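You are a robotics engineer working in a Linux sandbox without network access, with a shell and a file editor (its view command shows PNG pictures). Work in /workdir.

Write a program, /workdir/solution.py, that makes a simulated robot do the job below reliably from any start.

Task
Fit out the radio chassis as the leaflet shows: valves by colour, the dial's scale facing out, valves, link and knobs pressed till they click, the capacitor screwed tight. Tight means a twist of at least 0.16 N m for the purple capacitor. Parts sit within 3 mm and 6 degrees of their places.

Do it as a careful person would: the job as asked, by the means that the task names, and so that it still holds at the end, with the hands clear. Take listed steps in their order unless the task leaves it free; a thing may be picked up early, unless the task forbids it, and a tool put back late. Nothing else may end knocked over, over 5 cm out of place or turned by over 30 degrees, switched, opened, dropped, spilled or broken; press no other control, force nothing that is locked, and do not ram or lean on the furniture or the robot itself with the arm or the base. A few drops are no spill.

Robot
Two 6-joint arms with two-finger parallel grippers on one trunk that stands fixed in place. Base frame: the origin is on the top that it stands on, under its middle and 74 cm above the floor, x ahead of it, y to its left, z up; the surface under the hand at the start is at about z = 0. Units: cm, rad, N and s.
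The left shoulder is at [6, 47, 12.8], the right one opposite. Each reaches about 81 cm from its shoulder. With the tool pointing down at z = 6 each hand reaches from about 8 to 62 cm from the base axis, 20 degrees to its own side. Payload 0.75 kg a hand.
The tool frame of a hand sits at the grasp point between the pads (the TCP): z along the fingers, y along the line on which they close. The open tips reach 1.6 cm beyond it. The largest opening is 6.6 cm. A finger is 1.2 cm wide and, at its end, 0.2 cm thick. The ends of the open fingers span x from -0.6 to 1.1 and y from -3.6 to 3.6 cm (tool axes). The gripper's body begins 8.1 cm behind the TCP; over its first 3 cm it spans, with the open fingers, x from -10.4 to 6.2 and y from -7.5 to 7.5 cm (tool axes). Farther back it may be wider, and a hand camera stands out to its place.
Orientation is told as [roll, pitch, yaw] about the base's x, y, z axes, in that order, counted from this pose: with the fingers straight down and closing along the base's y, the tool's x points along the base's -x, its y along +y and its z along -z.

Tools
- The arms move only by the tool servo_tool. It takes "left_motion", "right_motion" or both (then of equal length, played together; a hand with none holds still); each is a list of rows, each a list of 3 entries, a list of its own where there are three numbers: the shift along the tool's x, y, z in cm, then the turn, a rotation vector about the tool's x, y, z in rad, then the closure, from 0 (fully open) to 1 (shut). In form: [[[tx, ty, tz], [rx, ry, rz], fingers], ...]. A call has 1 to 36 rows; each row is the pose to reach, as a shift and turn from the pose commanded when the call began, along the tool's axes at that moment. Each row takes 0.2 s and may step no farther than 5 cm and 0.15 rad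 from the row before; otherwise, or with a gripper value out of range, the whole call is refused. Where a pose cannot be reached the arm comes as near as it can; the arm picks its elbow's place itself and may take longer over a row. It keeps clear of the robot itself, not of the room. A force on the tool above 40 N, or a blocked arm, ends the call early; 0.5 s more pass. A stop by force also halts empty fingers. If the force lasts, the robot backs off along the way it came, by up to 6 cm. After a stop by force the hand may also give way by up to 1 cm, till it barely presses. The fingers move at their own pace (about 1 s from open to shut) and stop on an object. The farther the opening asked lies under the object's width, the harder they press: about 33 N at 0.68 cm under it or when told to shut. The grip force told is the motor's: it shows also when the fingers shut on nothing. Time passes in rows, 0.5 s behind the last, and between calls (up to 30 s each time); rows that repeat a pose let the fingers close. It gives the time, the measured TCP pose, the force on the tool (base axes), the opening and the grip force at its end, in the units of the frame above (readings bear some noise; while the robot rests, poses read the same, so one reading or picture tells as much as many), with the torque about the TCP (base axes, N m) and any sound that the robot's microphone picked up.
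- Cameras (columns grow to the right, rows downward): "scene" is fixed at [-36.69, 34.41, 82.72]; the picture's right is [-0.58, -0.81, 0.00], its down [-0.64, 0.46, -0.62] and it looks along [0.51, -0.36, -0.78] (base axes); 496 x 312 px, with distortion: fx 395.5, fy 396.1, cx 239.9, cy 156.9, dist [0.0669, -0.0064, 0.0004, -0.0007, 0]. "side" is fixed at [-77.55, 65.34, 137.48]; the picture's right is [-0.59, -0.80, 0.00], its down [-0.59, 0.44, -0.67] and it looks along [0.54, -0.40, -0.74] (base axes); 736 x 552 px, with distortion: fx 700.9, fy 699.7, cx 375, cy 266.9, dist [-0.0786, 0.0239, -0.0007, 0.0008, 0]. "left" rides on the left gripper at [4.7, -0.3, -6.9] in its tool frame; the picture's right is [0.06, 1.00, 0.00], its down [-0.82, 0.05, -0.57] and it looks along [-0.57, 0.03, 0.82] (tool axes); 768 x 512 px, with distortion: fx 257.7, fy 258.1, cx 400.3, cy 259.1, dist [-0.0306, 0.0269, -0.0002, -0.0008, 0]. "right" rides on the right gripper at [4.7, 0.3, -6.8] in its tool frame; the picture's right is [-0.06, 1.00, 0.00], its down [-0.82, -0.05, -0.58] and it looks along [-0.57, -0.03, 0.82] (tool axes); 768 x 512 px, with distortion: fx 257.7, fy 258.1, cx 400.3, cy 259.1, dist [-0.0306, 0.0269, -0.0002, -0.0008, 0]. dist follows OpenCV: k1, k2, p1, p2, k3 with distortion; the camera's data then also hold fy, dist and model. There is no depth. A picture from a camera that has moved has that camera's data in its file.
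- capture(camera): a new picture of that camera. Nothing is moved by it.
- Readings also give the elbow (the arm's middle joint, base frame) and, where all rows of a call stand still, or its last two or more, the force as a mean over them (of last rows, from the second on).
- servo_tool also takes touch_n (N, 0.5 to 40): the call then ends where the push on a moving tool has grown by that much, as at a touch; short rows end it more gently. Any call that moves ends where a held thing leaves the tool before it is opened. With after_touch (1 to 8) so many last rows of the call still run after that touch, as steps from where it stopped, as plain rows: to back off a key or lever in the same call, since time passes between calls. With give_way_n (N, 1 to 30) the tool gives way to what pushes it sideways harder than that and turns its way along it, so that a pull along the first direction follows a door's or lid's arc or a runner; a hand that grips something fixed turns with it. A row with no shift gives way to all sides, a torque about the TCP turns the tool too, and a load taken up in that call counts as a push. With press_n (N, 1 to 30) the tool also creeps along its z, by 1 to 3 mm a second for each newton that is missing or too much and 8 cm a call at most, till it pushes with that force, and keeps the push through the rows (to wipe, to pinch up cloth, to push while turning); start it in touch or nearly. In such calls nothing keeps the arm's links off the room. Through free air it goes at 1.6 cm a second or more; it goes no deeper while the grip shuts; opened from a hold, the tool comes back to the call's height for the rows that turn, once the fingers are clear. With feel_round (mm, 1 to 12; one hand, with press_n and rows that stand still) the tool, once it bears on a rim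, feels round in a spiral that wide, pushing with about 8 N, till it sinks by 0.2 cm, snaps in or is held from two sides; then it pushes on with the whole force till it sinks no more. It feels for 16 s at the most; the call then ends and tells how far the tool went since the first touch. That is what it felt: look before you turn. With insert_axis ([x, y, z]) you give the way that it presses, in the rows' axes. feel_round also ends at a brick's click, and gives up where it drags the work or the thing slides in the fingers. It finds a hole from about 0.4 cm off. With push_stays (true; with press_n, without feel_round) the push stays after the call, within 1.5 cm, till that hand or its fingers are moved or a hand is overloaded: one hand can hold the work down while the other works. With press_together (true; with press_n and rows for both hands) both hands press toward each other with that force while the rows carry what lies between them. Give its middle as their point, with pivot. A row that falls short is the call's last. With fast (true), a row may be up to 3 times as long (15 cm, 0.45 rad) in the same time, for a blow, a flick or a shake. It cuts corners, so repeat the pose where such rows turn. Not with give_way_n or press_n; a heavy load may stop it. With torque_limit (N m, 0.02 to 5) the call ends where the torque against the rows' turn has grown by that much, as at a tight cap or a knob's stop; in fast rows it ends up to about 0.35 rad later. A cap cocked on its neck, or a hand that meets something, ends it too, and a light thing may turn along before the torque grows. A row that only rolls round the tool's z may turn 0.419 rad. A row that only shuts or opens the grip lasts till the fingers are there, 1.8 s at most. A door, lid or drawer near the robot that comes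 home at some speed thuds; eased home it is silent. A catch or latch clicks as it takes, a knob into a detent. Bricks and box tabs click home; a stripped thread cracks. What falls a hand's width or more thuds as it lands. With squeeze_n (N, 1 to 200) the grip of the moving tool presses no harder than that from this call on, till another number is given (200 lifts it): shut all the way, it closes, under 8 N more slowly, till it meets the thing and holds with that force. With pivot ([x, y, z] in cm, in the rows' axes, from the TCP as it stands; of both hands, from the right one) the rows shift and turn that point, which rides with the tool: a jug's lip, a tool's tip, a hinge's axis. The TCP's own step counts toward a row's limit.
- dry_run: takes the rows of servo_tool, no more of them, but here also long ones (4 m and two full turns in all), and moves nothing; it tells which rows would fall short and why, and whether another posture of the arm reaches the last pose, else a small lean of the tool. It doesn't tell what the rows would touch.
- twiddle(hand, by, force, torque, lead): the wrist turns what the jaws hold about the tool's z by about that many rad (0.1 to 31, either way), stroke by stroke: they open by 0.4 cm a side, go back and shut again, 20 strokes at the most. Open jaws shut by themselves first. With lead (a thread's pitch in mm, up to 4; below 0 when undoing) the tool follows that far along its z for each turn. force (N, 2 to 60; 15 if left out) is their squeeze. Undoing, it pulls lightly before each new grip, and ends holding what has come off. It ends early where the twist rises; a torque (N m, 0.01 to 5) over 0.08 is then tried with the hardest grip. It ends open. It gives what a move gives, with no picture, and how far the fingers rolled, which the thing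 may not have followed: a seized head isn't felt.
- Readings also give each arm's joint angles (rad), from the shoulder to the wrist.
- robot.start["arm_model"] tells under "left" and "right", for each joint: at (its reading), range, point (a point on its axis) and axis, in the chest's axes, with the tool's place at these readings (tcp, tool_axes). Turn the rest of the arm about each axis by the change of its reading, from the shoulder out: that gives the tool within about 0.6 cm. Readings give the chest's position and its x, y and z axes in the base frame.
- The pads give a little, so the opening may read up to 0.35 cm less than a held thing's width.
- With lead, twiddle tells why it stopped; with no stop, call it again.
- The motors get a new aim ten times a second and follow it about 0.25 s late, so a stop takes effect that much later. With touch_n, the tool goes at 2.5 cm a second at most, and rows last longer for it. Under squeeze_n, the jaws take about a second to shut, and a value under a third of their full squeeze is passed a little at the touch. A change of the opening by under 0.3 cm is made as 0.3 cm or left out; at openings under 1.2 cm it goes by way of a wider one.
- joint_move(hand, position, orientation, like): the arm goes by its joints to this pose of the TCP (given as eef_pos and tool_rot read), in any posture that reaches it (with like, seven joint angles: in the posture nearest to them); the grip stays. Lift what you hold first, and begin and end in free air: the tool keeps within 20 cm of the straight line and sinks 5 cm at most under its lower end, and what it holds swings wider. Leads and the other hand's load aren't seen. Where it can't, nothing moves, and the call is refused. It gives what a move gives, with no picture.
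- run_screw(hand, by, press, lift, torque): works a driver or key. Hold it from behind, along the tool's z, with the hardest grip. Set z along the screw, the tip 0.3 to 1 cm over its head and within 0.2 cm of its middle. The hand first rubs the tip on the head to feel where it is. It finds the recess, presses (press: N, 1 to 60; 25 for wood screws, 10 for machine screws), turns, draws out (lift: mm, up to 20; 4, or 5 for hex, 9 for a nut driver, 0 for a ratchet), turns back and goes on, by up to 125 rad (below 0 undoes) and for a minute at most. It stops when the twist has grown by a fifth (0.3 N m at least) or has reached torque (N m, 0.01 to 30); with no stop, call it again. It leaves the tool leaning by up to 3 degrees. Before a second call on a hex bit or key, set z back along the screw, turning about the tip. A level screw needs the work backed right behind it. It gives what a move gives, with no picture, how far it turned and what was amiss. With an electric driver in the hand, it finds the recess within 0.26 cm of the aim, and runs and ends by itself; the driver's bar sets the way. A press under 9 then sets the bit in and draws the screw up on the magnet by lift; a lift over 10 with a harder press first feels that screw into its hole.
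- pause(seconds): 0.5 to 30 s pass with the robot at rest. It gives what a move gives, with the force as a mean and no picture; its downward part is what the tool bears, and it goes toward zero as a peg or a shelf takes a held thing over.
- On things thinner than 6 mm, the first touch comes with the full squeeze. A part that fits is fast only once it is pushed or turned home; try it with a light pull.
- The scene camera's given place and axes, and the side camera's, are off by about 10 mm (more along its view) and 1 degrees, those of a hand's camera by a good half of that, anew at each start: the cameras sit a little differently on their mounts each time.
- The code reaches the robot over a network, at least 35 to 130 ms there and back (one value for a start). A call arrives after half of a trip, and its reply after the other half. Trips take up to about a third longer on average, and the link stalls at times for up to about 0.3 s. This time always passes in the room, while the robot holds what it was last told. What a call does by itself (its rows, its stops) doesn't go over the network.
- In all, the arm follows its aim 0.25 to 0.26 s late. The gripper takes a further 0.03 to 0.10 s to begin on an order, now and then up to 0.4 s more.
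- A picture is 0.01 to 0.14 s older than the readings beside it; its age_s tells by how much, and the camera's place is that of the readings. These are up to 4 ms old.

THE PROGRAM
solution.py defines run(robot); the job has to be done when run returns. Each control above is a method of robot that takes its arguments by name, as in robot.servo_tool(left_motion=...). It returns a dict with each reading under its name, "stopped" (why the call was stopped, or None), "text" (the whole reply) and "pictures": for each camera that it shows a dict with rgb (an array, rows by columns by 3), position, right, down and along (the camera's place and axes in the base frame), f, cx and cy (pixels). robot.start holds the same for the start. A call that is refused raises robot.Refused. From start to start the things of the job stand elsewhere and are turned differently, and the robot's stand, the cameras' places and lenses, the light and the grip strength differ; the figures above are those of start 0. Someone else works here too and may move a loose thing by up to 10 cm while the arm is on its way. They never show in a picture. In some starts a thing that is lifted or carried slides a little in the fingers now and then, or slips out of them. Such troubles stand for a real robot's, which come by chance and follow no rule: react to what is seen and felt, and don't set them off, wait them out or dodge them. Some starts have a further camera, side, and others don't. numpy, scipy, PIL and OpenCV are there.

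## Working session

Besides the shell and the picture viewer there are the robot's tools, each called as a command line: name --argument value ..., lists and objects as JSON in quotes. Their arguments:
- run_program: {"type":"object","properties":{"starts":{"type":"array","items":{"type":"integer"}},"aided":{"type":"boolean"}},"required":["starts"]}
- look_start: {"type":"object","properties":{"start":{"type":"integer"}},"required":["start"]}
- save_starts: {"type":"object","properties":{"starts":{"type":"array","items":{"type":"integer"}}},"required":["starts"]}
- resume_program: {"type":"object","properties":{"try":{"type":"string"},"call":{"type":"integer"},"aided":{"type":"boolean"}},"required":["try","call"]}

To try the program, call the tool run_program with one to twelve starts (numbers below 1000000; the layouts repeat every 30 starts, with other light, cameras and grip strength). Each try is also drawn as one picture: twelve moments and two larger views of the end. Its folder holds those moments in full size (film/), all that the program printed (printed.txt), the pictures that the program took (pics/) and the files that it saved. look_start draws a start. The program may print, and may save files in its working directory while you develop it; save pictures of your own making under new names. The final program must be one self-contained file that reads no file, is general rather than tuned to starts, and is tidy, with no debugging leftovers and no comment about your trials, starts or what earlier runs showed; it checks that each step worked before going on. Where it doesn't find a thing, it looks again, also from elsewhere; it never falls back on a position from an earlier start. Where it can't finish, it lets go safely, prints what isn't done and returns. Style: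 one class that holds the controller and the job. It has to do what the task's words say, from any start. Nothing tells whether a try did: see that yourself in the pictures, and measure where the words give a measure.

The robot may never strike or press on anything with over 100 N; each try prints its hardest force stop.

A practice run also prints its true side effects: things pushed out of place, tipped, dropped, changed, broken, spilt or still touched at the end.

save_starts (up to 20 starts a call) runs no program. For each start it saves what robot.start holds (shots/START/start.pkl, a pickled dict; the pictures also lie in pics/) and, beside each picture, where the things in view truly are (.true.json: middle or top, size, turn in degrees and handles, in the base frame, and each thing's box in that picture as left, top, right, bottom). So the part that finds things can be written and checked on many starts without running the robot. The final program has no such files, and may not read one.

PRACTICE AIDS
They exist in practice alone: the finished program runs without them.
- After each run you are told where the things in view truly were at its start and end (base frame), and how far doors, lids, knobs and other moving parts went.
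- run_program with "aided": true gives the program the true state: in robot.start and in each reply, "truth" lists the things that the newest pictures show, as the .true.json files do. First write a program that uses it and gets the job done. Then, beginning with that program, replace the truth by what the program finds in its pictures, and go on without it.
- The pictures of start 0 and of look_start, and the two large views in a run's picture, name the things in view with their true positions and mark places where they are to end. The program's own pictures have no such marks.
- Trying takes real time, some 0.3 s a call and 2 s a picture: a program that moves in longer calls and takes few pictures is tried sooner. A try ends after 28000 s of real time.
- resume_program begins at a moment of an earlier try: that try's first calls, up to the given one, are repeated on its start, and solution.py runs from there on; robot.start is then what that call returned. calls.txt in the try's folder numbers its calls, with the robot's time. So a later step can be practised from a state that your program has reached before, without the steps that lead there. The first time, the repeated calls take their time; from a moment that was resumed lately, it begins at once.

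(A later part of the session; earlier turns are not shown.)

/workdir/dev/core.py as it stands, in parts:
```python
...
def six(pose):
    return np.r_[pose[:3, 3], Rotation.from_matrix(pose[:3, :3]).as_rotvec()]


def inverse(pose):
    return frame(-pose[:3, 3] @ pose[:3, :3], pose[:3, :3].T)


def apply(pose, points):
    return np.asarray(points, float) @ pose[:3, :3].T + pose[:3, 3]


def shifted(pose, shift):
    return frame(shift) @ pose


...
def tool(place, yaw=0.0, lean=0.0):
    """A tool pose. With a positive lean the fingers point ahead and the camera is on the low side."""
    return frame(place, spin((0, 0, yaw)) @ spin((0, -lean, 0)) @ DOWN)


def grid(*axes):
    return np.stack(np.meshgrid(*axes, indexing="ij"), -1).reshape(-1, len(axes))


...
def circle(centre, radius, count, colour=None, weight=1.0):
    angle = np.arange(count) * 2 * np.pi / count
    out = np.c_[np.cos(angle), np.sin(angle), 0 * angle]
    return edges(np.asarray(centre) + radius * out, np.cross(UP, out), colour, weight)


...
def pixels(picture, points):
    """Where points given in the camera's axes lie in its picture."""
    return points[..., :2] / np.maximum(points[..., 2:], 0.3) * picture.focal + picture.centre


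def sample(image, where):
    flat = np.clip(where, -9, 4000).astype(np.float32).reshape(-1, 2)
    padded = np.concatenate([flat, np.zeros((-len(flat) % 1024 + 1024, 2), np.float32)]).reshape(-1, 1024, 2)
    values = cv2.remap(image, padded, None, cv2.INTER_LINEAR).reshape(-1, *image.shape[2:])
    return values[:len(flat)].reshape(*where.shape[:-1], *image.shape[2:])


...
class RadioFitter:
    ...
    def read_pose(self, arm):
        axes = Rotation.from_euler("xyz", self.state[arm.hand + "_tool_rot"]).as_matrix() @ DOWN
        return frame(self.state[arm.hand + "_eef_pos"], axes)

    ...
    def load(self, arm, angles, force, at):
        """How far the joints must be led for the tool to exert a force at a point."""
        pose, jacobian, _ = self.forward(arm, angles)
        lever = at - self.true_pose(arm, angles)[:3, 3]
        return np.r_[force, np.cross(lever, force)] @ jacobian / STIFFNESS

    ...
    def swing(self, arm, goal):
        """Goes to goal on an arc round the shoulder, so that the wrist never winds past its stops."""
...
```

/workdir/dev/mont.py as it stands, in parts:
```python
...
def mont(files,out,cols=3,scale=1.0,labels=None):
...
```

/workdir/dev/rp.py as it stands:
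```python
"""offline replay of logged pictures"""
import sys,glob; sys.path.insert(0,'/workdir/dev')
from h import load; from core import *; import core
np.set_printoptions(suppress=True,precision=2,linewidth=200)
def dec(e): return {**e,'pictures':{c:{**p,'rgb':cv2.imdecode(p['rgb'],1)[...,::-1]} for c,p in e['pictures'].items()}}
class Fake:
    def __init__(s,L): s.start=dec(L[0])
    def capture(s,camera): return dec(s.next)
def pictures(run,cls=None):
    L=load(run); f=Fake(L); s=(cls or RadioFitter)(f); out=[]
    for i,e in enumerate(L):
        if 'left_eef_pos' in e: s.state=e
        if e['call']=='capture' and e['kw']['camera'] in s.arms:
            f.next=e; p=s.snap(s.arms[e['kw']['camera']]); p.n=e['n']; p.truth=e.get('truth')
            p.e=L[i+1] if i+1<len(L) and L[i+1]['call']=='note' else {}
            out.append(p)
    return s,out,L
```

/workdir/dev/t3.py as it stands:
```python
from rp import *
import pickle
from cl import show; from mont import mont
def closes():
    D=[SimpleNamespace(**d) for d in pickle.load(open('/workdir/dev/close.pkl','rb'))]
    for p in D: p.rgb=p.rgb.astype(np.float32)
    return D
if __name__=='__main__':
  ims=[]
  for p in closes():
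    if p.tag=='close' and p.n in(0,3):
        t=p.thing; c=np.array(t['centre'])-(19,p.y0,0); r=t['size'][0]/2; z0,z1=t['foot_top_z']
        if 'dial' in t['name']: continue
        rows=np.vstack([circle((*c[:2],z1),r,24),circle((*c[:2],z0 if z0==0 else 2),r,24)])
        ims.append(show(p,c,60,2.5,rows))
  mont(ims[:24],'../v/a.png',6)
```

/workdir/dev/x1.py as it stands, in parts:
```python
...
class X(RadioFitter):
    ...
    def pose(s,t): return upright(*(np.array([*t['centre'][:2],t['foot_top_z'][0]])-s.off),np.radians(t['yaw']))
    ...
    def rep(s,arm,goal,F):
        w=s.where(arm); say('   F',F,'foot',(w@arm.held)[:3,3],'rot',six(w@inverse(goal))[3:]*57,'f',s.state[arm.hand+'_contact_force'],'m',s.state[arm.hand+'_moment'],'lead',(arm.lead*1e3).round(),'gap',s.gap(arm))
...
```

```bash
cd /workdir/dev; python - <<'E'
from t3 import *
# plan view of right arm base area and trunk foot, from survey/close pictures
D=closes(); ims=[]
def plan(p,x0,x1,y0,y1,z,k=9):
    xs=np.arange(x1,x0,-1/k); ys=np.arange(y1,y0,-1/k); G=grid(xs,ys,[z]).reshape(len(xs),len(ys),3)
    im=sample(p.rgb,pixels(p,apply(inverse(p.pose),G-(19,p.y0,0)))); im=np.ascontiguousarray((255*(im.clip(0,255)/255)**.6).astype(np.uint8)[...,::-1])
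    for c,r in(((6,-47),10.5),((6,-47),7),((0,0),4.5)): cv2.circle(im,(int((y1-c[1])*k),int((x1-c[0])*k)),int(r*k),(0,255,0),1)
    return im
for p in D:
    if p.hand=='right' and p.n in(21,25,23) and (p.tag=='survey' and p.pose[0,3]<-12 or p.tag=='close' and 'knob' in p.thing['name'] and p.thing['centre'][0]<5): ims.append(plan(p,-12,25,-58,8,1.0))
print(len(ims)); mont(ims[:6],'../v/a.png',3)
E
```

```text
7
```

View /workdir/v/a.png

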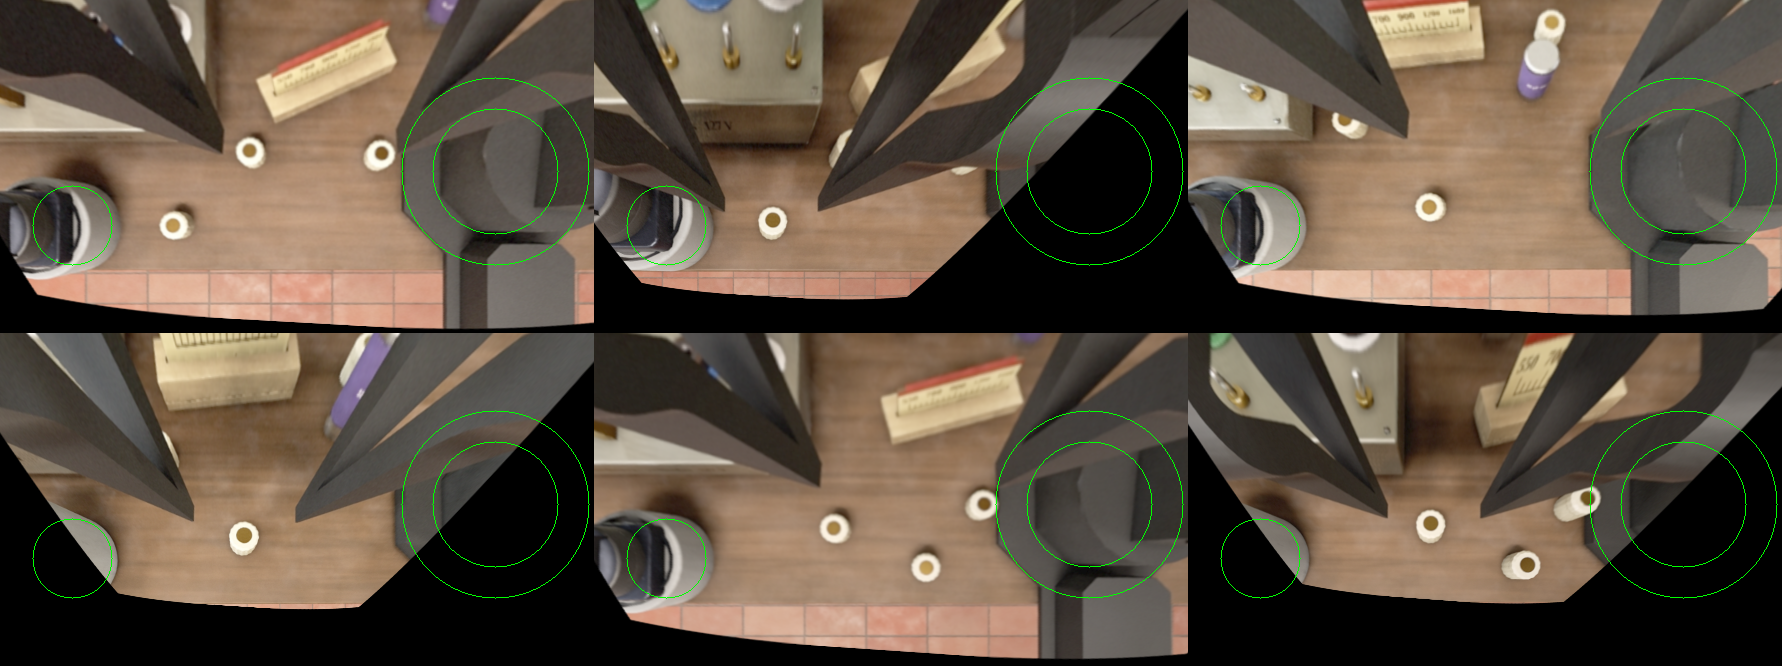

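```bash
cd /workdir; grep knob runs/007_start2[15]/say.txt; cd dev; python - <<'E'
from rp import *
for n in (21,25):
    L=load(f'../runs/007_start{n}'); s=RadioFitter(Fake(L)); a=s.arms['right']
    if n==21: print(a.limits.T, a.points)
    for e in L:
        if e['call']=='servo_tool' and 'right_motion' in e['kw']:
            p=e['right_eef_pos']
            if np.hypot(p[0]-6,p[1]+47)<18: print(n,e['n'],p,e['right_tool_rot'],e['right_joint angles'],e['right_contact_force'],e['stopped'],[l for l in e['text'].split('\n') if not l.startswith(('left','right','time','chest'))])
E
```

```text
runs/007_start21/say.txt:radio knob [-0.23 -0.15  0.12  0.59 -0.54  0.17] None
runs/007_start21/say.txt:radio knob [-0.08 -0.17 -0.17 -0.35  0.28  0.13] None
runs/007_start21/say.txt:radio knob [-0.1  -0.05 -3.16  0.34 -0.01  0.23] None
runs/007_start25/say.txt:radio knob [-0.11 -0.02  0.22  0.58 -0.37  0.39] None
runs/007_start25/say.txt:radio knob [-0.03 -0.19  0.09  0.03 -0.16  0.09] None
runs/007_start25/say.txt:radio knob [ 0.02 -0.21 -3.24  0.36  0.27  0.3 ] None
[[-3.05 -1.82  0.03 -3.05 -1.83 -3.05]
 [ 3.05  1.22  3.11  3.05  2.2   3.05]] [[  5.98 -46.98   7.99]
 [  5.98 -46.98  12.79]
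 [  9.95 -46.98  43.12]
 [ 29.86 -46.99  41.25]
 [ 39.81 -46.99  40.31]
 [ 39.66 -47.02  29.84]]
21 46 [7.89, -33.26, 14.55] [-0.009, -0.028, 0.042] [1.475, -0.735, 0.0, 2.457, -0.03, 1.424, 1.436] [0.3, 2.2, 1.0] None []
21 47 [8.15, -33.62, 10.74] [-0.028, -0.028, 0.042] [1.457, -0.695, 0.0, 2.569, -0.033, 1.29, 1.426] [-0.4, -0.2, 2.9] None []
21 49 [8.31, -33.51, 17.76] [-0.016, -0.033, 0.042] [1.452, -0.75, 0.0, 2.356, -0.035, 1.546, 1.41] [-1.2, 0.6, -2.9] None []
25 46 [5.64, -34.87, 14.57] [0.004, -0.004, -0.002] [1.604, -0.815, 0.0, 2.492, -0.002, 1.463, 1.604] [0.0, 2.8, 0.6] None []
25 47 [5.63, -35.08, 10.7] [-0.007, -0.004, -0.011] [1.607, -0.784, 0.0, 2.609, -0.002, 1.323, 1.618] [1.0, -0.9, 1.6] None []
25 49 [5.56, -34.9, 17.81] [0.007, -0.004, -0.012] [1.611, -0.826, 0.0, 2.388, -0.002, 1.573, 1.621] [-0.6, 0.3, -1.5] None []
```

```bash
cd /workdir; cat > solution.py <<'E'
import sys; sys.path.insert(0,'/workdir/dev')
from x1 import *
def run(robot):
    s=X(robot); R=s.R; s.base=np.eye(4); first=True
    s.swing(R,tool((12,-25,20),1.3))
    for r in (12,13.5,16):
      for lean in (-0.3,-0.15,0,0.2):
        out=''
        for yaw in np.radians([-60,-30,0,30,60,90,120,150,180,210,240]):
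            o=s.read_pose(R); g=tool((6,-47+r,2.1),yaw,lean); w=six(inverse(o)@shifted(g,(0,0,12))); w2=six(inverse(o)@g)
            t=time.time(); rep=s.rec.dry_run(right_motion=[[w[:3].tolist(),w[3:].tolist(),0.3],[w2[:3].tolist(),w2[3:].tolist(),0.3]])
            if first or (r==12 and lean==0 and abs(yaw-1.57)<.01) or (r==16 and lean==0 and abs(yaw-1.57)<.01): say({k:v for k,v in rep.items() if k not in('truth',)},time.time()-t); first=False
            out+=' X' if 'short' in rep['text'] and 'no row' not in rep['text'] else ' .'
        say(r,lean,out)
E
```

```text
(no output)
```

run_program --starts '[13]' --aided true

```text
start 13: the program ran to its end; ended at 10 s after 133 calls; force stops 0; side effects: none; picture: runs/013_start13/film.png
truly, at the start (base frame, cm): copper valve shield middle [11.7, 28.0, 3.3], turned -126.0 degrees; square coil can middle [27.2, -24.0, 2.9], turned -86.0 degrees; square coil can middle [29.2, -32.2, 2.9], turned -113.0 degrees; tuning dial plate middle [19.2, -25.4, 3.4], turned -80.0 degrees; red radio valve middle [20.3, 28.6, 4.8], turned -93.0 degrees; yellow radio valve middle [26.8, 34.5, 5.4], turned -93.0 degrees; green radio valve middle [20.6, 34.8, 4.5], turned -93.0 degrees; blue radio valve middle [26.2, 22.1, 5.2], turned -93.0 degrees; white radio valve middle [26.5, 28.3, 5.8], turned -93.0 degrees; voltage link middle [20.0, 22.4, 2.5], turned -93.0 degrees; purple capacitor middle [38.9, -39.1, 3.0], turned -85.0 degrees; radio knob middle [1.6, -16.0, 1.0], turned -74.0 degrees; radio knob middle [8.1, -27.2, 1.0], turned -115.0 degrees; radio knob middle [14.5, -36.9, 1.0], turned -106.0 degrees; radio chassis middle [19.0, 0.0, 4.6], turned -90.0 degrees; radio leaflet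 middle [47.0, -6.8, 13.3], turned -77.0 degrees
truly, at the end (base frame, cm): copper valve shield middle [11.7, 28.0, 3.3], turned -126.0 degrees; square coil can middle [27.2, -24.0, 2.9], turned -86.0 degrees; square coil can middle [29.2, -32.2, 2.9], turned -113.0 degrees; tuning dial plate middle [19.2, -25.4, 3.4], turned -80.0 degrees; red radio valve middle [20.3, 28.6, 4.8], turned -93.0 degrees; yellow radio valve middle [26.8, 34.5, 5.4], turned -93.0 degrees; green radio valve middle [20.6, 34.8, 4.5], turned -93.0 degrees; blue radio valve middle [26.2, 22.1, 5.2], turned -93.0 degrees; white radio valve middle [26.5, 28.3, 5.8], turned -93.0 degrees; voltage link middle [20.0, 22.4, 2.5], turned -93.0 degrees; purple capacitor middle [38.9, -39.1, 3.0], turned -85.0 degrees; radio knob middle [1.6, -16.0, 1.0], turned -74.0 degrees; radio knob middle [8.1, -27.2, 1.0], turned -115.0 degrees; radio knob middle [14.5, -36.9, 1.0], turned -106.0 degrees; dial block middle [19.2, -25.4, 1.0], turned -80.0 degrees; valve block middle [23.4, 28.4, 1.0], turned -93.0 degrees
```

```bash
cd /workdir; cut -c1-900 runs/013_start13/say.txt
```

```text
{'stopped': None, 'text': "right hand would fall short: row 2 (row 2: the arm would meet the robot's body; short by 8.4 cm and 0.0 rad; no clear posture reaches the last pose from here)", 'right hand would fall short': "row 2 (row 2: the arm would meet the robot's body; short by 8.4 cm and 0.0 rad; no clear posture reaches the last pose from here)", 'pictures': {}} 0.15033745765686035
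12 -0.3  X X X X X X X X X X X
12 -0.15  X X X X X X X X X X X
{'stopped': None, 'text': "right hand would fall short: row 2 (row 2: the arm would meet the robot's body; short by 7.4 cm and 0.0 rad; no clear posture reaches the last pose from here; it does with the tool turned by [-0.367, -0.367, 0.0] rad about the base axes)", 'right hand would fall short': "row 2 (row 2: the arm would meet the robot's body; short by 7.4 cm and 0.0 rad; no clear posture reaches the last pose from here; it does with the tool turned by [-0.367, -0.367, 0.0] rad about the base axes)", 'pictures': {}} 0.10830330848693848
12 0  X X X X X X X X X X X
12 0.2  X X X X X X X X X X X
13.5 -0.3  X X X X X . X X X X X
13.5 -0.15  X X X X X . X X X X X
13.5 0  X X X X X X X X X X X
13.5 0.2  X X X X X X X X X X X
16 -0.3  X X X . . . . X X X X
16 -0.15  X X X X . . . X X X X
{'stopped': None, 'text': 'every row is in reach', 'every row is in reach': '', 'pictures': {}} 0.07461762428283691
16 0  X X X X . . X X X X .
16 0.2  . X X X X X X X X X .
```

```bash
cd /workdir; ls; ls dev runs; wc -l dev/*.py; cat dev/core.py
```

```text
dev
pics
runs
shots
solution.py
start0
v
dev:
__pycache__
ba0.py
ba1.py
ba2.py
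ca.py
cam.py
cl.py
close.pkl
core.py
e2.py
elev.py
fi.py
fi2.py
fr.py
fr2.py
g.npy
h.py
kin.py
mont.py
rec.py
rp.py
t1.py
t2.py
t3.py
t4.py
t5.py
t6.py
t7.py
t8.py
views.pkl
vis.py
x1.py

runs:
003_start3
004_start0
005_start0
005_start1
005_start2
006_start0
006_start2
007_start0
007_start21
007_start23
007_start25
007_start3
007_start5
008_start0
009_start0
010_start0
011_start0
012_start1
013_start13
   26 dev/ba0.py
   44 dev/ba1.py
   21 dev/ba2.py
   16 dev/ca.py
   20 dev/cam.py
   23 dev/cl.py
  531 dev/core.py
   18 dev/e2.py
   24 dev/elev.py
   13 dev/fi.py
   42 dev/fi2.py
   21 dev/fr.py
   17 dev/fr2.py
   39 dev/h.py
   45 dev/kin.py
   13 dev/mont.py
   19 dev/rec.py
   17 dev/rp.py
   24 dev/t1.py
   10 dev/t2.py
   16 dev/t3.py
    9 dev/t4.py
   39 dev/t5.py
   31 dev/t6.py
   12 dev/t7.py
   22 dev/t8.py
   62 dev/vis.py
   95 dev/x1.py
 1269 total
"""Fits out a radio chassis with two light arms and their hand cameras.

Lengths are in cm. Unless told otherwise, poses are 4x4 matrices in the chassis's frame: the
origin is on the table under its middle, x points to its back, y to its left and z up.
"""
import itertools
from types import SimpleNamespace

import cv2
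import numpy as np
from scipy.spatial.transform import Rotation

UP = np.array([0.0, 0.0, 1.0])
DOWN = np.diag([-1.0, 1.0, -1.0])          # the tool's axes with the fingers straight down
JOINTS = [0, 1, 3, 4, 5, 6]                # the readings that belong to real joints
STIFFNESS = np.array([43, 265, 227, 10, 37, 10]) * 100.0     # of the joints, N cm / rad
OPEN = 6.6
LUMA = np.array([0.299, 0.587, 0.114])

DECK = 4.4
SOCKETS = {"red": (0.4, 12.4), "yellow": (0.4, 6.2), "green": (0.4, 0.0), "blue": (0.4, -6.2),
           "white": (0.4, -12.4), "link": (6.8, -5.4)}
COILS = [(6.8, 12.8), (6.8, 6.6)]
STUD = (6.8, 0.4)
SPINDLES = [(-6.2, -3.0), (-6.2, -8.2), (-6.2, -13.4)]
SLOT = (-6.6, 8.2)
# Colour steps are differences of log RGB, so that neither light nor colour cast changes them.
RING_STEPS = {"red": (-0.33, -0.95, -0.87), "yellow": (0.0, -0.17, -1.0), "green": (-0.82, -0.44, -0.73),
              "blue": (-0.96, -0.51, 0.15), "white": (0.4, 0.43, 0.55), "link": (-1.2, -1.2, -1.1)}
# A finger's outline as its camera sees it (tool axes, y counted from the pad).
FINGER = np.array([[2.02, 2.89, -4.44], [0.91, 0.02, 1.65], [-0.09, -0.02, 1.55], [-3.5, 0.93, -7.51]])


class Trouble(Exception):
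    """A step did not work."""


def frame(place=(0, 0, 0), axes=np.eye(3)):
    pose = np.eye(4)
    pose[:3, :3], pose[:3, 3] = axes, place
    return pose


def spin(vector):
    return cv2.Rodrigues(np.asarray(vector, float))[0]


def step(six):
    return frame(six[:3], spin(six[3:]))


def six(pose):
    return np.r_[pose[:3, 3], Rotation.from_matrix(pose[:3, :3]).as_rotvec()]


def inverse(pose):
    return frame(-pose[:3, 3] @ pose[:3, :3], pose[:3, :3].T)


def apply(pose, points):
    return np.asarray(points, float) @ pose[:3, :3].T + pose[:3, 3]


def shifted(pose, shift):
    return frame(shift) @ pose


def upright(x, y, z, yaw=0.0):
    return frame((x, y, z), spin((0, 0, yaw)))


def tool(place, yaw=0.0, lean=0.0):
    """A tool pose. With a positive lean the fingers point ahead and the camera is on the low side."""
    return frame(place, spin((0, 0, yaw)) @ spin((0, -lean, 0)) @ DOWN)


def grid(*axes):
    return np.stack(np.meshgrid(*axes, indexing="ij"), -1).reshape(-1, len(axes))


# Outlines are rows of: point (3), direction (3), colour step from right to left (3), weight.

def edges(points, directions, colour=None, weight=1.0):
    rows = np.empty((len(points), 10))
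    rows[:, :3], rows[:, 3:6], rows[:, 9] = points, directions, weight
    rows[:, 6:9] = np.nan if colour is None else colour
    return rows


def circle(centre, radius, count, colour=None, weight=1.0):
    angle = np.arange(count) * 2 * np.pi / count
    out = np.c_[np.cos(angle), np.sin(angle), 0 * angle]
    return edges(np.asarray(centre) + radius * out, np.cross(UP, out), colour, weight)


def line(start, end, count, colour=None, weight=1.0):
    start, way = np.asarray(start, float), np.subtract(end, start)
    along = (np.arange(count)[:, None] + 1) / (count + 1)
    return edges(start + along * way, way / np.linalg.norm(way), colour, weight)


def chassis_outline(eye):
    rows = []
    for name, place in SOCKETS.items():
        ring = circle((*place, DECK + 0.1), 2.35, 48, RING_STEPS[name], 0.3 if name == "yellow" else 1)
        top = ring[:, :3] + (eye - ring[:, :3]) * 1.4 / (eye[2] - DECK)
        rows.append(ring[np.linalg.norm(top[:, :2] - place, axis=1) > 1.65])
    rows.append(circle((*STUD, DECK + 0.1), 1.19, 24, (-1.2, -1.5, -1.7)))
    rows += [circle((*place, DECK + 0.25), 0.73, 10, (-0.25, -0.45, -1.0), 0.3) for place in SPINDLES]
    return np.vstack(rows)


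def finger_outline(gap):
    rows = []
    for side in (1, -1):
        corners = ((FINGER + (0, gap / 2, 0)) * (1, side, 1))[::side]
        for start, end in zip(corners, corners[1:]):
            rows.append(line(start, end, 4 + int(3 * np.linalg.norm(end - start)), (-1.3, -1.2, -1.1)))
    return np.vstack(rows)


def develop(shot):
    """A picture without lens distortion, ready for measuring."""
    focal = np.array([shot["f"], shot.get("fy", shot["f"])])
    centre = np.array([shot["cx"], shot["cy"]])
    matrix = np.array([[focal[0], 0, centre[0]], [0, focal[1], centre[1]], [0, 0, 1]])
    height, width = shot["rgb"].shape[:2]
    across, down = cv2.initUndistortRectifyMap(matrix, np.array(shot.get("dist", [0] * 5), float), None,
                                               matrix, (width, height), cv2.CV_32FC1)
    rgb = cv2.remap(np.ascontiguousarray(shot["rgb"]), across, down, cv2.INTER_CUBIC)
    left, _, right = np.linalg.svd(np.array([shot["right"], shot["down"], shot["along"]]).T)
    clear = (across > 2) & (across < width - 3) & (down > 2) & (down < height - 3)
    return SimpleNamespace(rgb=cv2.GaussianBlur(rgb.astype(np.float32), (0, 0), 0.7), focal=focal, centre=centre,
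                           clear=clear.astype(np.uint8), told=frame(shot["position"], left @ right))


def pixels(picture, points):
    """Where points given in the camera's axes lie in its picture."""
    return points[..., :2] / np.maximum(points[..., 2:], 0.3) * picture.focal + picture.centre


def sample(image, where):
    flat = np.clip(where, -9, 4000).astype(np.float32).reshape(-1, 2)
    padded = np.concatenate([flat, np.zeros((-len(flat) % 1024 + 1024, 2), np.float32)]).reshape(-1, 1024, 2)
    values = cv2.remap(image, padded, None, cv2.INTER_LINEAR).reshape(-1, *image.shape[2:])
    return values[:len(flat)].reshape(*where.shape[:-1], *image.shape[2:])


def find_edges(picture, pose, rows, reach):
    """Seeks each outline point across its edge. pose leads into the camera's axes."""
    at = pixels(picture, apply(pose, rows[:, :3]))
    along = pixels(picture, apply(pose, rows[:, :3] + 0.01 * rows[:, 3:6])) - at
    along /= np.linalg.norm(along, axis=1, keepdims=True) + 1e-12
    across = np.c_[along[:, 1], -along[:, 0]]
    offsets = np.arange(-reach - 2, reach + 2.01, 0.5)
    probes = at[:, None] + offsets[:, None] * across[:, None]
    values = sum(sample(picture.rgb, probes + k * along[:, None]) for k in (-1, 0, 1)) / 3
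    logs, luma = np.log(values + 8), values @ LUMA
    slope = (luma[:, 5:-3] - luma[:, 3:-5]) * np.sign(luma[:, 8:] - luma[:, :-8])
    wanted = rows[:, None, 6:9]
    miss = np.linalg.norm(logs[:, 8:] - logs[:, :-8] - wanted, axis=2) / np.linalg.norm(wanted, axis=2)
    near = np.exp(-0.5 * (offsets[4:-4] / reach) ** 2)
    merit = slope * np.clip(2 * (0.85 - np.nan_to_num(miss)), 0, 1) * near
    merit = merit[:, 1:-1] * (slope[:, 1:-1] >= slope[:, 2:]) * (slope[:, 1:-1] >= slope[:, :-2])
    index, best = np.arange(len(rows)), merit.argmax(1)
    before, peak, after = (slope[index, best + k] for k in range(3))
    fine = np.clip(0.5 * (before - after) / np.minimum(before - 2 * peak + after, -1e-6), -1, 1)
    found = at + (offsets[best + 5] + 0.5 * fine)[:, None] * across
    seen = sample(picture.clear, at) > 0
    return found, across, seen, seen & (merit[index, best] > 2.0) & (sample(picture.clear, found) > 0)


def fit_outline(picture, outline, pose_of, spread, reaches=(6, 4, 3, 2, 2)):
    """Fits the parameters of pose_of (thing to camera), each expected within its spread of zero."""
    spread = np.asarray(spread, float)
    values = np.zeros(len(spread))
    for reach in reaches:
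        rows = outline(inverse(pose_of(values))[:3, 3])
        found, across, seen, good = find_edges(picture, pose_of(values), rows, reach)

        def misses(at):
            return ((pixels(picture, apply(pose_of(at), rows[:, :3])) - found) * across).sum(1)

        slopes = np.array([misses(values + 1e-4 * e) - misses(values) for e in np.eye(len(values))]).T / 1e-4
        for _ in range(6):
            miss = misses(values)
            weight = good * rows[:, 9] / (1 + (miss / max(reach / 4, 0.6)) ** 2) ** 2
            information = slopes.T @ (weight[:, None] * slopes)
            values = values - np.linalg.solve(information + np.diag(spread ** -2),
                                              slopes.T @ (weight * miss) + values / spread ** 2)
    hits = good & (abs(misses(values)) < 1)
    return SimpleNamespace(values=values, information=information, hits=int(hits.sum()),
                           share=hits.sum() / max(seen.sum(), 1))


class RadioFitter:
    def __init__(self, robot):
        self.robot = robot
        self.state = robot.start
        self.base = frame((-20, 0, 0))      # the robot's base; set when the chassis is found
        self.arms = {hand: self.new_arm(hand) for hand in ("right", "left")}

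    # ---- the arms' model

    def new_arm(self, hand):
        start = self.robot.start
        model, chest = start["arm_model"][hand], np.array(start["chest position"])
        axes = np.array(model["axis"])[JOINTS]
        left, _, right = np.linalg.svd(np.array(model["tool_axes"]).T)
        arm = SimpleNamespace(hand=hand, side=1 if hand == "left" else -1, at=np.array(model["at"])[JOINTS],
                              axes=axes / np.linalg.norm(axes, axis=1, keepdims=True),
                              points=np.array(model["point"])[JOINTS] + chest,
                              limits=np.array(model["range"])[JOINTS],
                              tcp=frame(np.array(model["tcp"]) + chest, left @ right),
                              errors=np.zeros(12), camera_shift=np.zeros(6), sightings=[],
                              lead=np.zeros(6), closure=0.0)
        arm.mount = inverse(self.read_pose(arm)) @ develop(start["pictures"][hand]).told
        return arm

    def read_pose(self, arm):
        axes = Rotation.from_euler("xyz", self.state[arm.hand + "_tool_rot"]).as_matrix() @ DOWN
        return frame(self.state[arm.hand + "_eef_pos"], axes)

    def joints(self, arm):
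        """Joint angles that give the pose as read, which is told more finely than they are."""
        return self.solve(arm, self.read_pose(arm), np.array(self.state[arm.hand + "_joint angles"])[JOINTS])

    def forward(self, arm, angles):
        """The tool's pose in the base frame, its Jacobian, and the joints' places."""
        pose, axes, points = np.eye(4), [], []
        for axis, point, angle in zip(arm.axes, arm.points, angles - arm.at):
            axes.append(pose[:3, :3] @ axis)
            points.append(apply(pose, point))
            turn = spin(axis * angle)
            pose = pose @ frame(point - turn @ point, turn)
        pose, axes, points = pose @ arm.tcp, np.array(axes), np.array(points)
        return pose, np.r_[np.cross(axes, pose[:3, 3] - points).T, axes.T], points

    def solve(self, arm, goal, angles):
        """Joint angles for a pose in the base frame, or None."""
        for _ in range(25):
            pose, jacobian, _ = self.forward(arm, angles)
            miss = np.r_[goal[:3, 3] - pose[:3, 3], cv2.Rodrigues(goal[:3, :3] @ pose[:3, :3].T)[0].ravel()]
            change = np.linalg.lstsq(jacobian, miss, rcond=1e-5)[0]
            angles = angles + change / max(1, abs(change).max() / 0.5)
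            if abs(change).max() < 2e-4:
                return angles
        return None

    def bend(self, arm, angles, errors):
        """How far the true joints lie from their readings: a fixed offset and a sag under gravity."""
        _, jacobian, points = self.forward(arm, angles)
        lever = np.cross(points[5] - points, -UP) * jacobian[3:].T / 30
        return errors[:6] + lever.sum(1) * np.array([0, errors[6], errors[7], 0, errors[8], 0])

    def true_pose(self, arm, angles, errors=None):
        errors = arm.errors if errors is None else errors
        return shifted(self.base @ self.forward(arm, angles + self.bend(arm, angles, errors))[0], errors[9:])

    def where(self, arm):
        return self.true_pose(arm, self.joints(arm))

    def angles_for(self, arm, goal, near=None):
        """The joint readings at which the tool truly is at goal, or None if it is out of reach."""
        goal = inverse(self.base) @ shifted(goal, -arm.errors[9:])
        if near is None:
            out = goal[:2, 3] - arm.points[0][:2]
            swing = np.arctan2(out[1], out[0]) * arm.axes[0][2]
            roll = swing - np.arctan2(-goal[0, 1], goal[1, 1]) * arm.axes[0][2]
            near = np.array([swing, 0.2, 1.4, 0, 1.5, (roll + np.pi) % (2 * np.pi) - np.pi])
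        angles = self.solve(arm, goal, near)
        if angles is None:
            return None
        angles = angles - self.bend(arm, angles, arm.errors)
        return angles if ((angles > arm.limits[:, 0] + 0.03) & (angles < arm.limits[:, 1] - 0.03)).all() else None

    # ---- moving

    def call(self, name, **arguments):
        reply = getattr(self.robot, name)(**arguments)
        if "left_eef_pos" in reply:
            self.state = reply
        return reply

    def gap(self, arm):
        return self.state[arm.hand + "_finger_gap"]

    def slack(self, arm, angles):
        """How far a joint's command must lead it to overcome friction, and to bear the arm's weight."""
        points = self.forward(arm, angles)[2]
        out = np.linalg.norm((points[5] - points[1])[:2]) - 30
        return (np.array([2.5, 9.3 + 0.28 * out, 8.7, 3.5, 3.5, 3.0]) * 1e-3,
                np.array([0, -9 - 0.55 * out, -7, 0, -1.5, 0]) * 1e-3)

    def command(self, arm, aims, **options):
        """Sends the joints' aims, row by row, as poses of the tool."""
        before = self.joints(arm)
        origin = previous = self.forward(arm, before + arm.lead + self.slack(arm, before)[1])[0]
        rows = []
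        for aim in aims:
            pose = self.forward(arm, aim + self.slack(arm, aim)[1])[0]
            way = six(inverse(previous) @ pose)
            parts = int(max(np.linalg.norm(way[:3]) / 4.3, np.linalg.norm(way[3:]) / 0.145)) + 1
            rows += [previous @ step(way * (k + 1) / parts) for k in range(parts)]
            previous = pose
        while rows:
            count = next((k for k, pose in enumerate(rows[:36])
                          if np.linalg.norm(six(inverse(origin) @ pose)[3:]) > 2.8), 36)
            batch, rows = rows[:count], rows[count:]
            motion = [[way[:3].tolist(), way[3:].tolist(), arm.closure]
                      for way in (six(inverse(origin) @ pose) for pose in batch)]
            reply = self.call("servo_tool", **{arm.hand + "_motion": motion}, **options)
            origin = batch[-1]
            if reply["stopped"]:
                arm.lead = -self.slack(arm, self.joints(arm))[1]
                return reply
        arm.lead = aims[-1] - self.joints(arm)
        return reply

    def play(self, arm, path, free=True, **options):
        """Follows joint angles, leading each joint that has to move by its friction."""
        last = self.joints(arm)
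        sense, aims = np.clip(arm.lead / self.slack(arm, last)[0], -1, 1), []
        for angles in path:
            moving = abs(angles - last) > 8e-4
            sense, last = np.where(moving, np.sign(angles - last), sense), np.where(moving, angles, last)
            band = self.slack(arm, last)[0]
            aims.append(last + sense * band)
        reply = self.command(arm, aims, **options)
        if free:
            arm.lead = np.clip(arm.lead, -band, band)
        return reply

    def push(self, arm, pose, force, at):
        """Presses down on a point with the tool at pose, by winding up the soft joints."""
        angles = self.angles_for(arm, pose, self.joints(arm))
        load = self.load(arm, angles, -force * UP, at)
        aim = angles + load + np.clip(load / 0.003, -1, 1) * self.slack(arm, angles)[0]
        return self.command(arm, [(self.joints(arm) + arm.lead + aim) / 2, aim])

    def rest(self, arm):
        """Takes the load off the joints without moving the tool."""
        angles = self.joints(arm)
        return self.command(arm, [angles + arm.lead / 2, angles + 0.4 * np.clip(arm.lead, -0.01, 0.01)])

    def load(self, arm, angles, force, at):
        """How far the joints must be led for the tool to exert a force at a point."""
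        pose, jacobian, _ = self.forward(arm, angles)
        lever = at - self.true_pose(arm, angles)[:3, 3]
        return np.r_[force, np.cross(lever, force)] @ jacobian / STIFFNESS

    def straight(self, arm, start, goal, angles, stride):
        way = np.r_[goal[:3, 3] - start[:3, 3], six(goal @ inverse(start))[3:]]
        count = int(max(np.linalg.norm(way[:3]) / stride, np.linalg.norm(way[3:]) / 0.1)) + 1
        path = []
        for share in np.arange(1, count + 1) / count:
            pose = frame(start[:3, 3] + share * way[:3], spin(share * way[3:]) @ start[:3, :3])
            angles = self.angles_for(arm, pose, angles)
            if angles is None:
                raise Trouble("the way is out of reach")
            path.append(angles)
        return path

    def move(self, arm, *goals, stride=1.5, **options):
        """Goes through the goals on straight lines."""
        start, path = self.where(arm), [self.joints(arm)]
        for goal in goals:
            path += self.straight(arm, start, goal, path[-1], stride)
            start = goal
        return self.play(arm, path[1:], **options)

    def settle(self, arm, goal, within=0.07, tries=4):
        for _ in range(tries):
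            miss = six(inverse(goal) @ self.where(arm))
            if np.linalg.norm(miss[:2]) < within and abs(miss[2]) < 2 * within and abs(miss[3:]).max() < within / 6:
                return
            self.move(arm, goal)

    def swing(self, arm, goal):
        """Goes to goal on an arc round the shoulder, so that the wrist never winds past its stops."""
        first, last = self.joints(arm), self.angles_for(arm, goal)
        if last is None:
            raise Trouble("the place is out of reach")
        start = self.where(arm)
        count = int(max(np.linalg.norm(goal[:3, 3] - start[:3, 3]) / 3, abs(last - first).max() / 0.12)) + 2
        path = []
        for share in (1 - np.cos(np.pi * np.arange(1, count + 1) / count)) / 4 + np.arange(1, count + 1) / count / 2:
            angles = first + share * (last - first)
            pose = self.true_pose(arm, angles)
            dip = start[2, 3] + share * (goal[2, 3] - start[2, 3]) - pose[2, 3]
            raised = self.angles_for(arm, shifted(pose, dip * UP), angles)
            path.append(angles if raised is None else raised)
        return self.play(arm, path)

    def grip(self, arm, gap, **options):
        arm.closure = float(np.clip(1 - gap / OPEN, 0, 1))
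        return self.call("servo_tool", **{arm.hand + "_motion": [[[0, 0, 0], [0, 0, 0], arm.closure]] * 2}, **options)

    # ---- seeing

    def snap(self, arm):
        """A picture from the hand's camera, with that camera's pose as the arm's model gives it."""
        picture = develop(self.call("capture", camera=arm.hand)["pictures"][arm.hand])
        near = self.joints(arm)
        picture.angles = self.solve(arm, picture.told @ inverse(arm.mount), near)
        picture.arm, picture.gap = arm, self.gap(arm)
        picture.whole = picture.clear
        self.aim(picture)
        return picture

    def camera(self, arm):
        return arm.mount @ step(arm.camera_shift)

    def aim(self, picture):
        """Sets the picture's pose and blanks out the fingers."""
        arm = picture.arm
        picture.pose = self.true_pose(arm, picture.angles) @ self.camera(arm)
        picture.clear = picture.whole.copy()
        for side in (1, -1):
            corners = np.vstack([FINGER, [[-3.5, 12, -7.5], [2.6, 12, -5.5]]]) + (0, picture.gap / 2, 0)
            outline = pixels(picture, apply(inverse(self.camera(arm)), corners * (1, side, 1))).astype(np.int32)
            cv2.fillPoly(picture.clear, [outline], 0)
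            cv2.polylines(picture.clear, [outline], True, 0, 5)

    def sight_chassis(self, picture, slack=1.0):
        """Corrects the picture's pose by the chassis's rings, and keeps it for the arm's calibration."""
        guess = picture.pose
        pivot = picture.pose @ inverse(self.camera(picture.arm))
        fit = fit_outline(picture, chassis_outline, lambda v: inverse(pivot @ step(v) @ inverse(pivot) @ guess),
                          slack * np.array([0.15, 0.15, 0.15, 0.006, 0.006, 0.006]),
                          (6, 4, 3, 2, 2) if slack < 2 else (14, 10, 6, 4, 3, 2, 2))
        if fit.hits < 25 or fit.share < 0.2:
            return False
        picture.pose = pivot @ step(fit.values) @ inverse(pivot) @ guess
        wobble = np.diag(np.array([0.05, 0.05, 0.05, 0.002, 0.002, 0.002]) ** 2)
        doubt = np.linalg.inv(fit.information + np.diag([1, 1, 1, 400, 400, 400]) * 0.1) + wobble
        picture.arm.sightings.append((picture.angles, picture.pose, np.linalg.cholesky(np.linalg.inv(doubt)).T))
        picture.fit = fit
        return True

    def calibrate(self, arm, rounds=3):
        """Fits the arm's errors to all its sightings of the chassis."""
        back = inverse(self.camera(arm))
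        spread = np.array([0.02, 0.012, 0.012, 0.04, 0.03, 0.07, 0.004, 0.004, 0.004, 0.6, 0.6, 0.15])

        def misses(errors):
            return np.array([weight @ six(inverse(pose @ back) @ self.true_pose(arm, angles, errors))
                             for angles, pose, weight in arm.sightings])

        miss = misses(arm.errors)
        slopes = np.stack([misses(arm.errors + 0.01 * e) - miss for e in np.diag(spread)], -1) * 100
        for _ in range(rounds):
            change = np.zeros(12)
            for _ in range(8):
                trust = (1 + ((miss + slopes @ change) ** 2).sum(1) / 30) ** -0.5
                rows, wanted = (slopes * trust[:, None, None]).reshape(-1, 12), (miss * trust[:, None]).ravel()
                change = -np.linalg.solve(rows.T @ rows + np.eye(12), rows.T @ wanted + arm.errors / spread)
            arm.errors = arm.errors + change * spread
            miss = misses(arm.errors)
        return np.linalg.norm(miss, axis=1)

    def calibrate_camera(self, arm, pictures):
        """Finds the camera's true place on the hand from the outline of the open fingers."""
        mean = SimpleNamespace(**vars(pictures[0]))
        mean.rgb, mean.clear = np.mean([picture.rgb for picture in pictures], 0), mean.whole
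        rows = finger_outline(mean.gap)
        shifts = grid(np.arange(-1.6, 1.7, 0.1), np.arange(-1.6, 1.7, 0.1), np.arange(-2.4, 2.5, 0.15))
        points = apply(inverse(arm.mount), rows[:, :3])
        inward = np.cross(rows[:, 3:6] @ arm.mount[:3, :3], points)
        inward *= 0.1 / np.linalg.norm(inward, axis=1, keepdims=True)
        logs = np.log(mean.rgb @ LUMA + 8).astype(np.float32)
        inside, outside = (sample(logs, pixels(mean, points + k * inward - shifts[:, None])) for k in (1, -1))
        first = np.r_[shifts[np.minimum(outside - inside, 0.8).sum(1).argmax()], 0, 0, 0]
        fit = fit_outline(mean, lambda eye: rows, lambda v: inverse(arm.mount @ step(first + v)),
                          [0.5, 0.5, 0.5, 0.005, 0.005, 0.005])
        if fit.share < 0.5:
            raise Trouble("the fingers are not seen")
        arm.camera_shift = first + fit.values

    def find_chassis(self, picture):
        """Searches the picture for the row of coloured rings; gives how the chassis lies from its guess."""
        rows = np.vstack([circle((*place, DECK), 2.35, 10, RING_STEPS[name]) for name, place in SOCKETS.items()])
        inward = 0.45 * np.cross(UP, rows[:, 3:6])
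        logs, places = np.log(picture.rgb + 8), grid(np.arange(-12, 12, 0.5), np.arange(-18, 18, 0.5), [0])
        best = (0, None)
        for yaw, rise in itertools.product(np.arange(-0.24, 0.25, 0.04), (-1, 0, 1)):
            turned = upright(0, 0, rise, yaw)
            inner, outer = (pixels(picture, apply(inverse(picture.pose), apply(turned, rows[:, :3] + k * inward)
                                                  + places[:, None])) for k in (1, -1))
            miss = np.linalg.norm(sample(logs, inner) - sample(logs, outer) - rows[:, 6:9], axis=2)
            match = np.clip(0.7 - miss / np.linalg.norm(rows[:, 6:9], axis=1), 0, 1) * sample(picture.clear, inner)
            score = np.sqrt(match.reshape(len(places), len(SOCKETS), -1).mean(2)).mean(1)
            if score.max() > best[0]:
                best = (score.max(), shifted(turned, places[score.argmax()]))
        return best[1] if best[0] > 0.3 else None

    def learn_arm(self, arm, first):
        """Looks at the chassis from several sides, to learn where it stands and how the arm errs."""
        side, pictures = arm.side, [develop(self.robot.start["pictures"][arm.hand])]
        pictures[0].whole, pictures[0].gap = pictures[0].clear, self.robot.start[arm.hand + "_finger_gap"]
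        for x, y in ((18, 12), (24, 20), (14, 4), (26, 6)):
            self.swing(arm, self.base @ tool((x, side * y, 23), 0, -0.25))
            pictures.append(self.snap(arm))
            found = self.find_chassis(pictures[-1])
            if found is not None:
                break
        else:
            raise Trouble("the chassis is not found")
        if first:
            self.base = inverse(frame(found[:3, 3] * (1, 1, 0))) @ self.base
            found = frame(found[:3, 3] * UP, found[:3, :3])
            self.aim(pictures[-1])
        pictures[-1].pose = inverse(found) @ pictures[-1].pose
        self.sight_chassis(pictures[-1], 10)
        self.calibrate_camera(arm, pictures)
        self.calibrate(arm)
        middle = self.base[1, 3]
        for x, y, z, yaw, lean in ((-3, 16, 17, -0.7, -0.1), (2, 5, 16, 0.6, -0.2), (-2, 3, 14, 0, 0.1),
                                   (3, 12, 22, -1.2, -0.1), (-1, 22, 19, -0.3, -0.35)):
            self.swing(arm, tool((x, side * y + middle * (0.6 if side * middle > 0 else 0), z), side * yaw, lean))
            pictures.append(self.snap(arm))
            if self.sight_chassis(pictures[-1], 5):
                self.calibrate(arm)
        self.calibrate_camera(arm, pictures)
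        if len(arm.sightings) < 3:
            raise Trouble("the chassis is seen too seldom to calibrate the arm")
        self.calibrate(arm)
        return pictures[1:]

    def park(self, arm):
        self.swing(arm, self.base @ tool((22, arm.side * 36, 24)))
```

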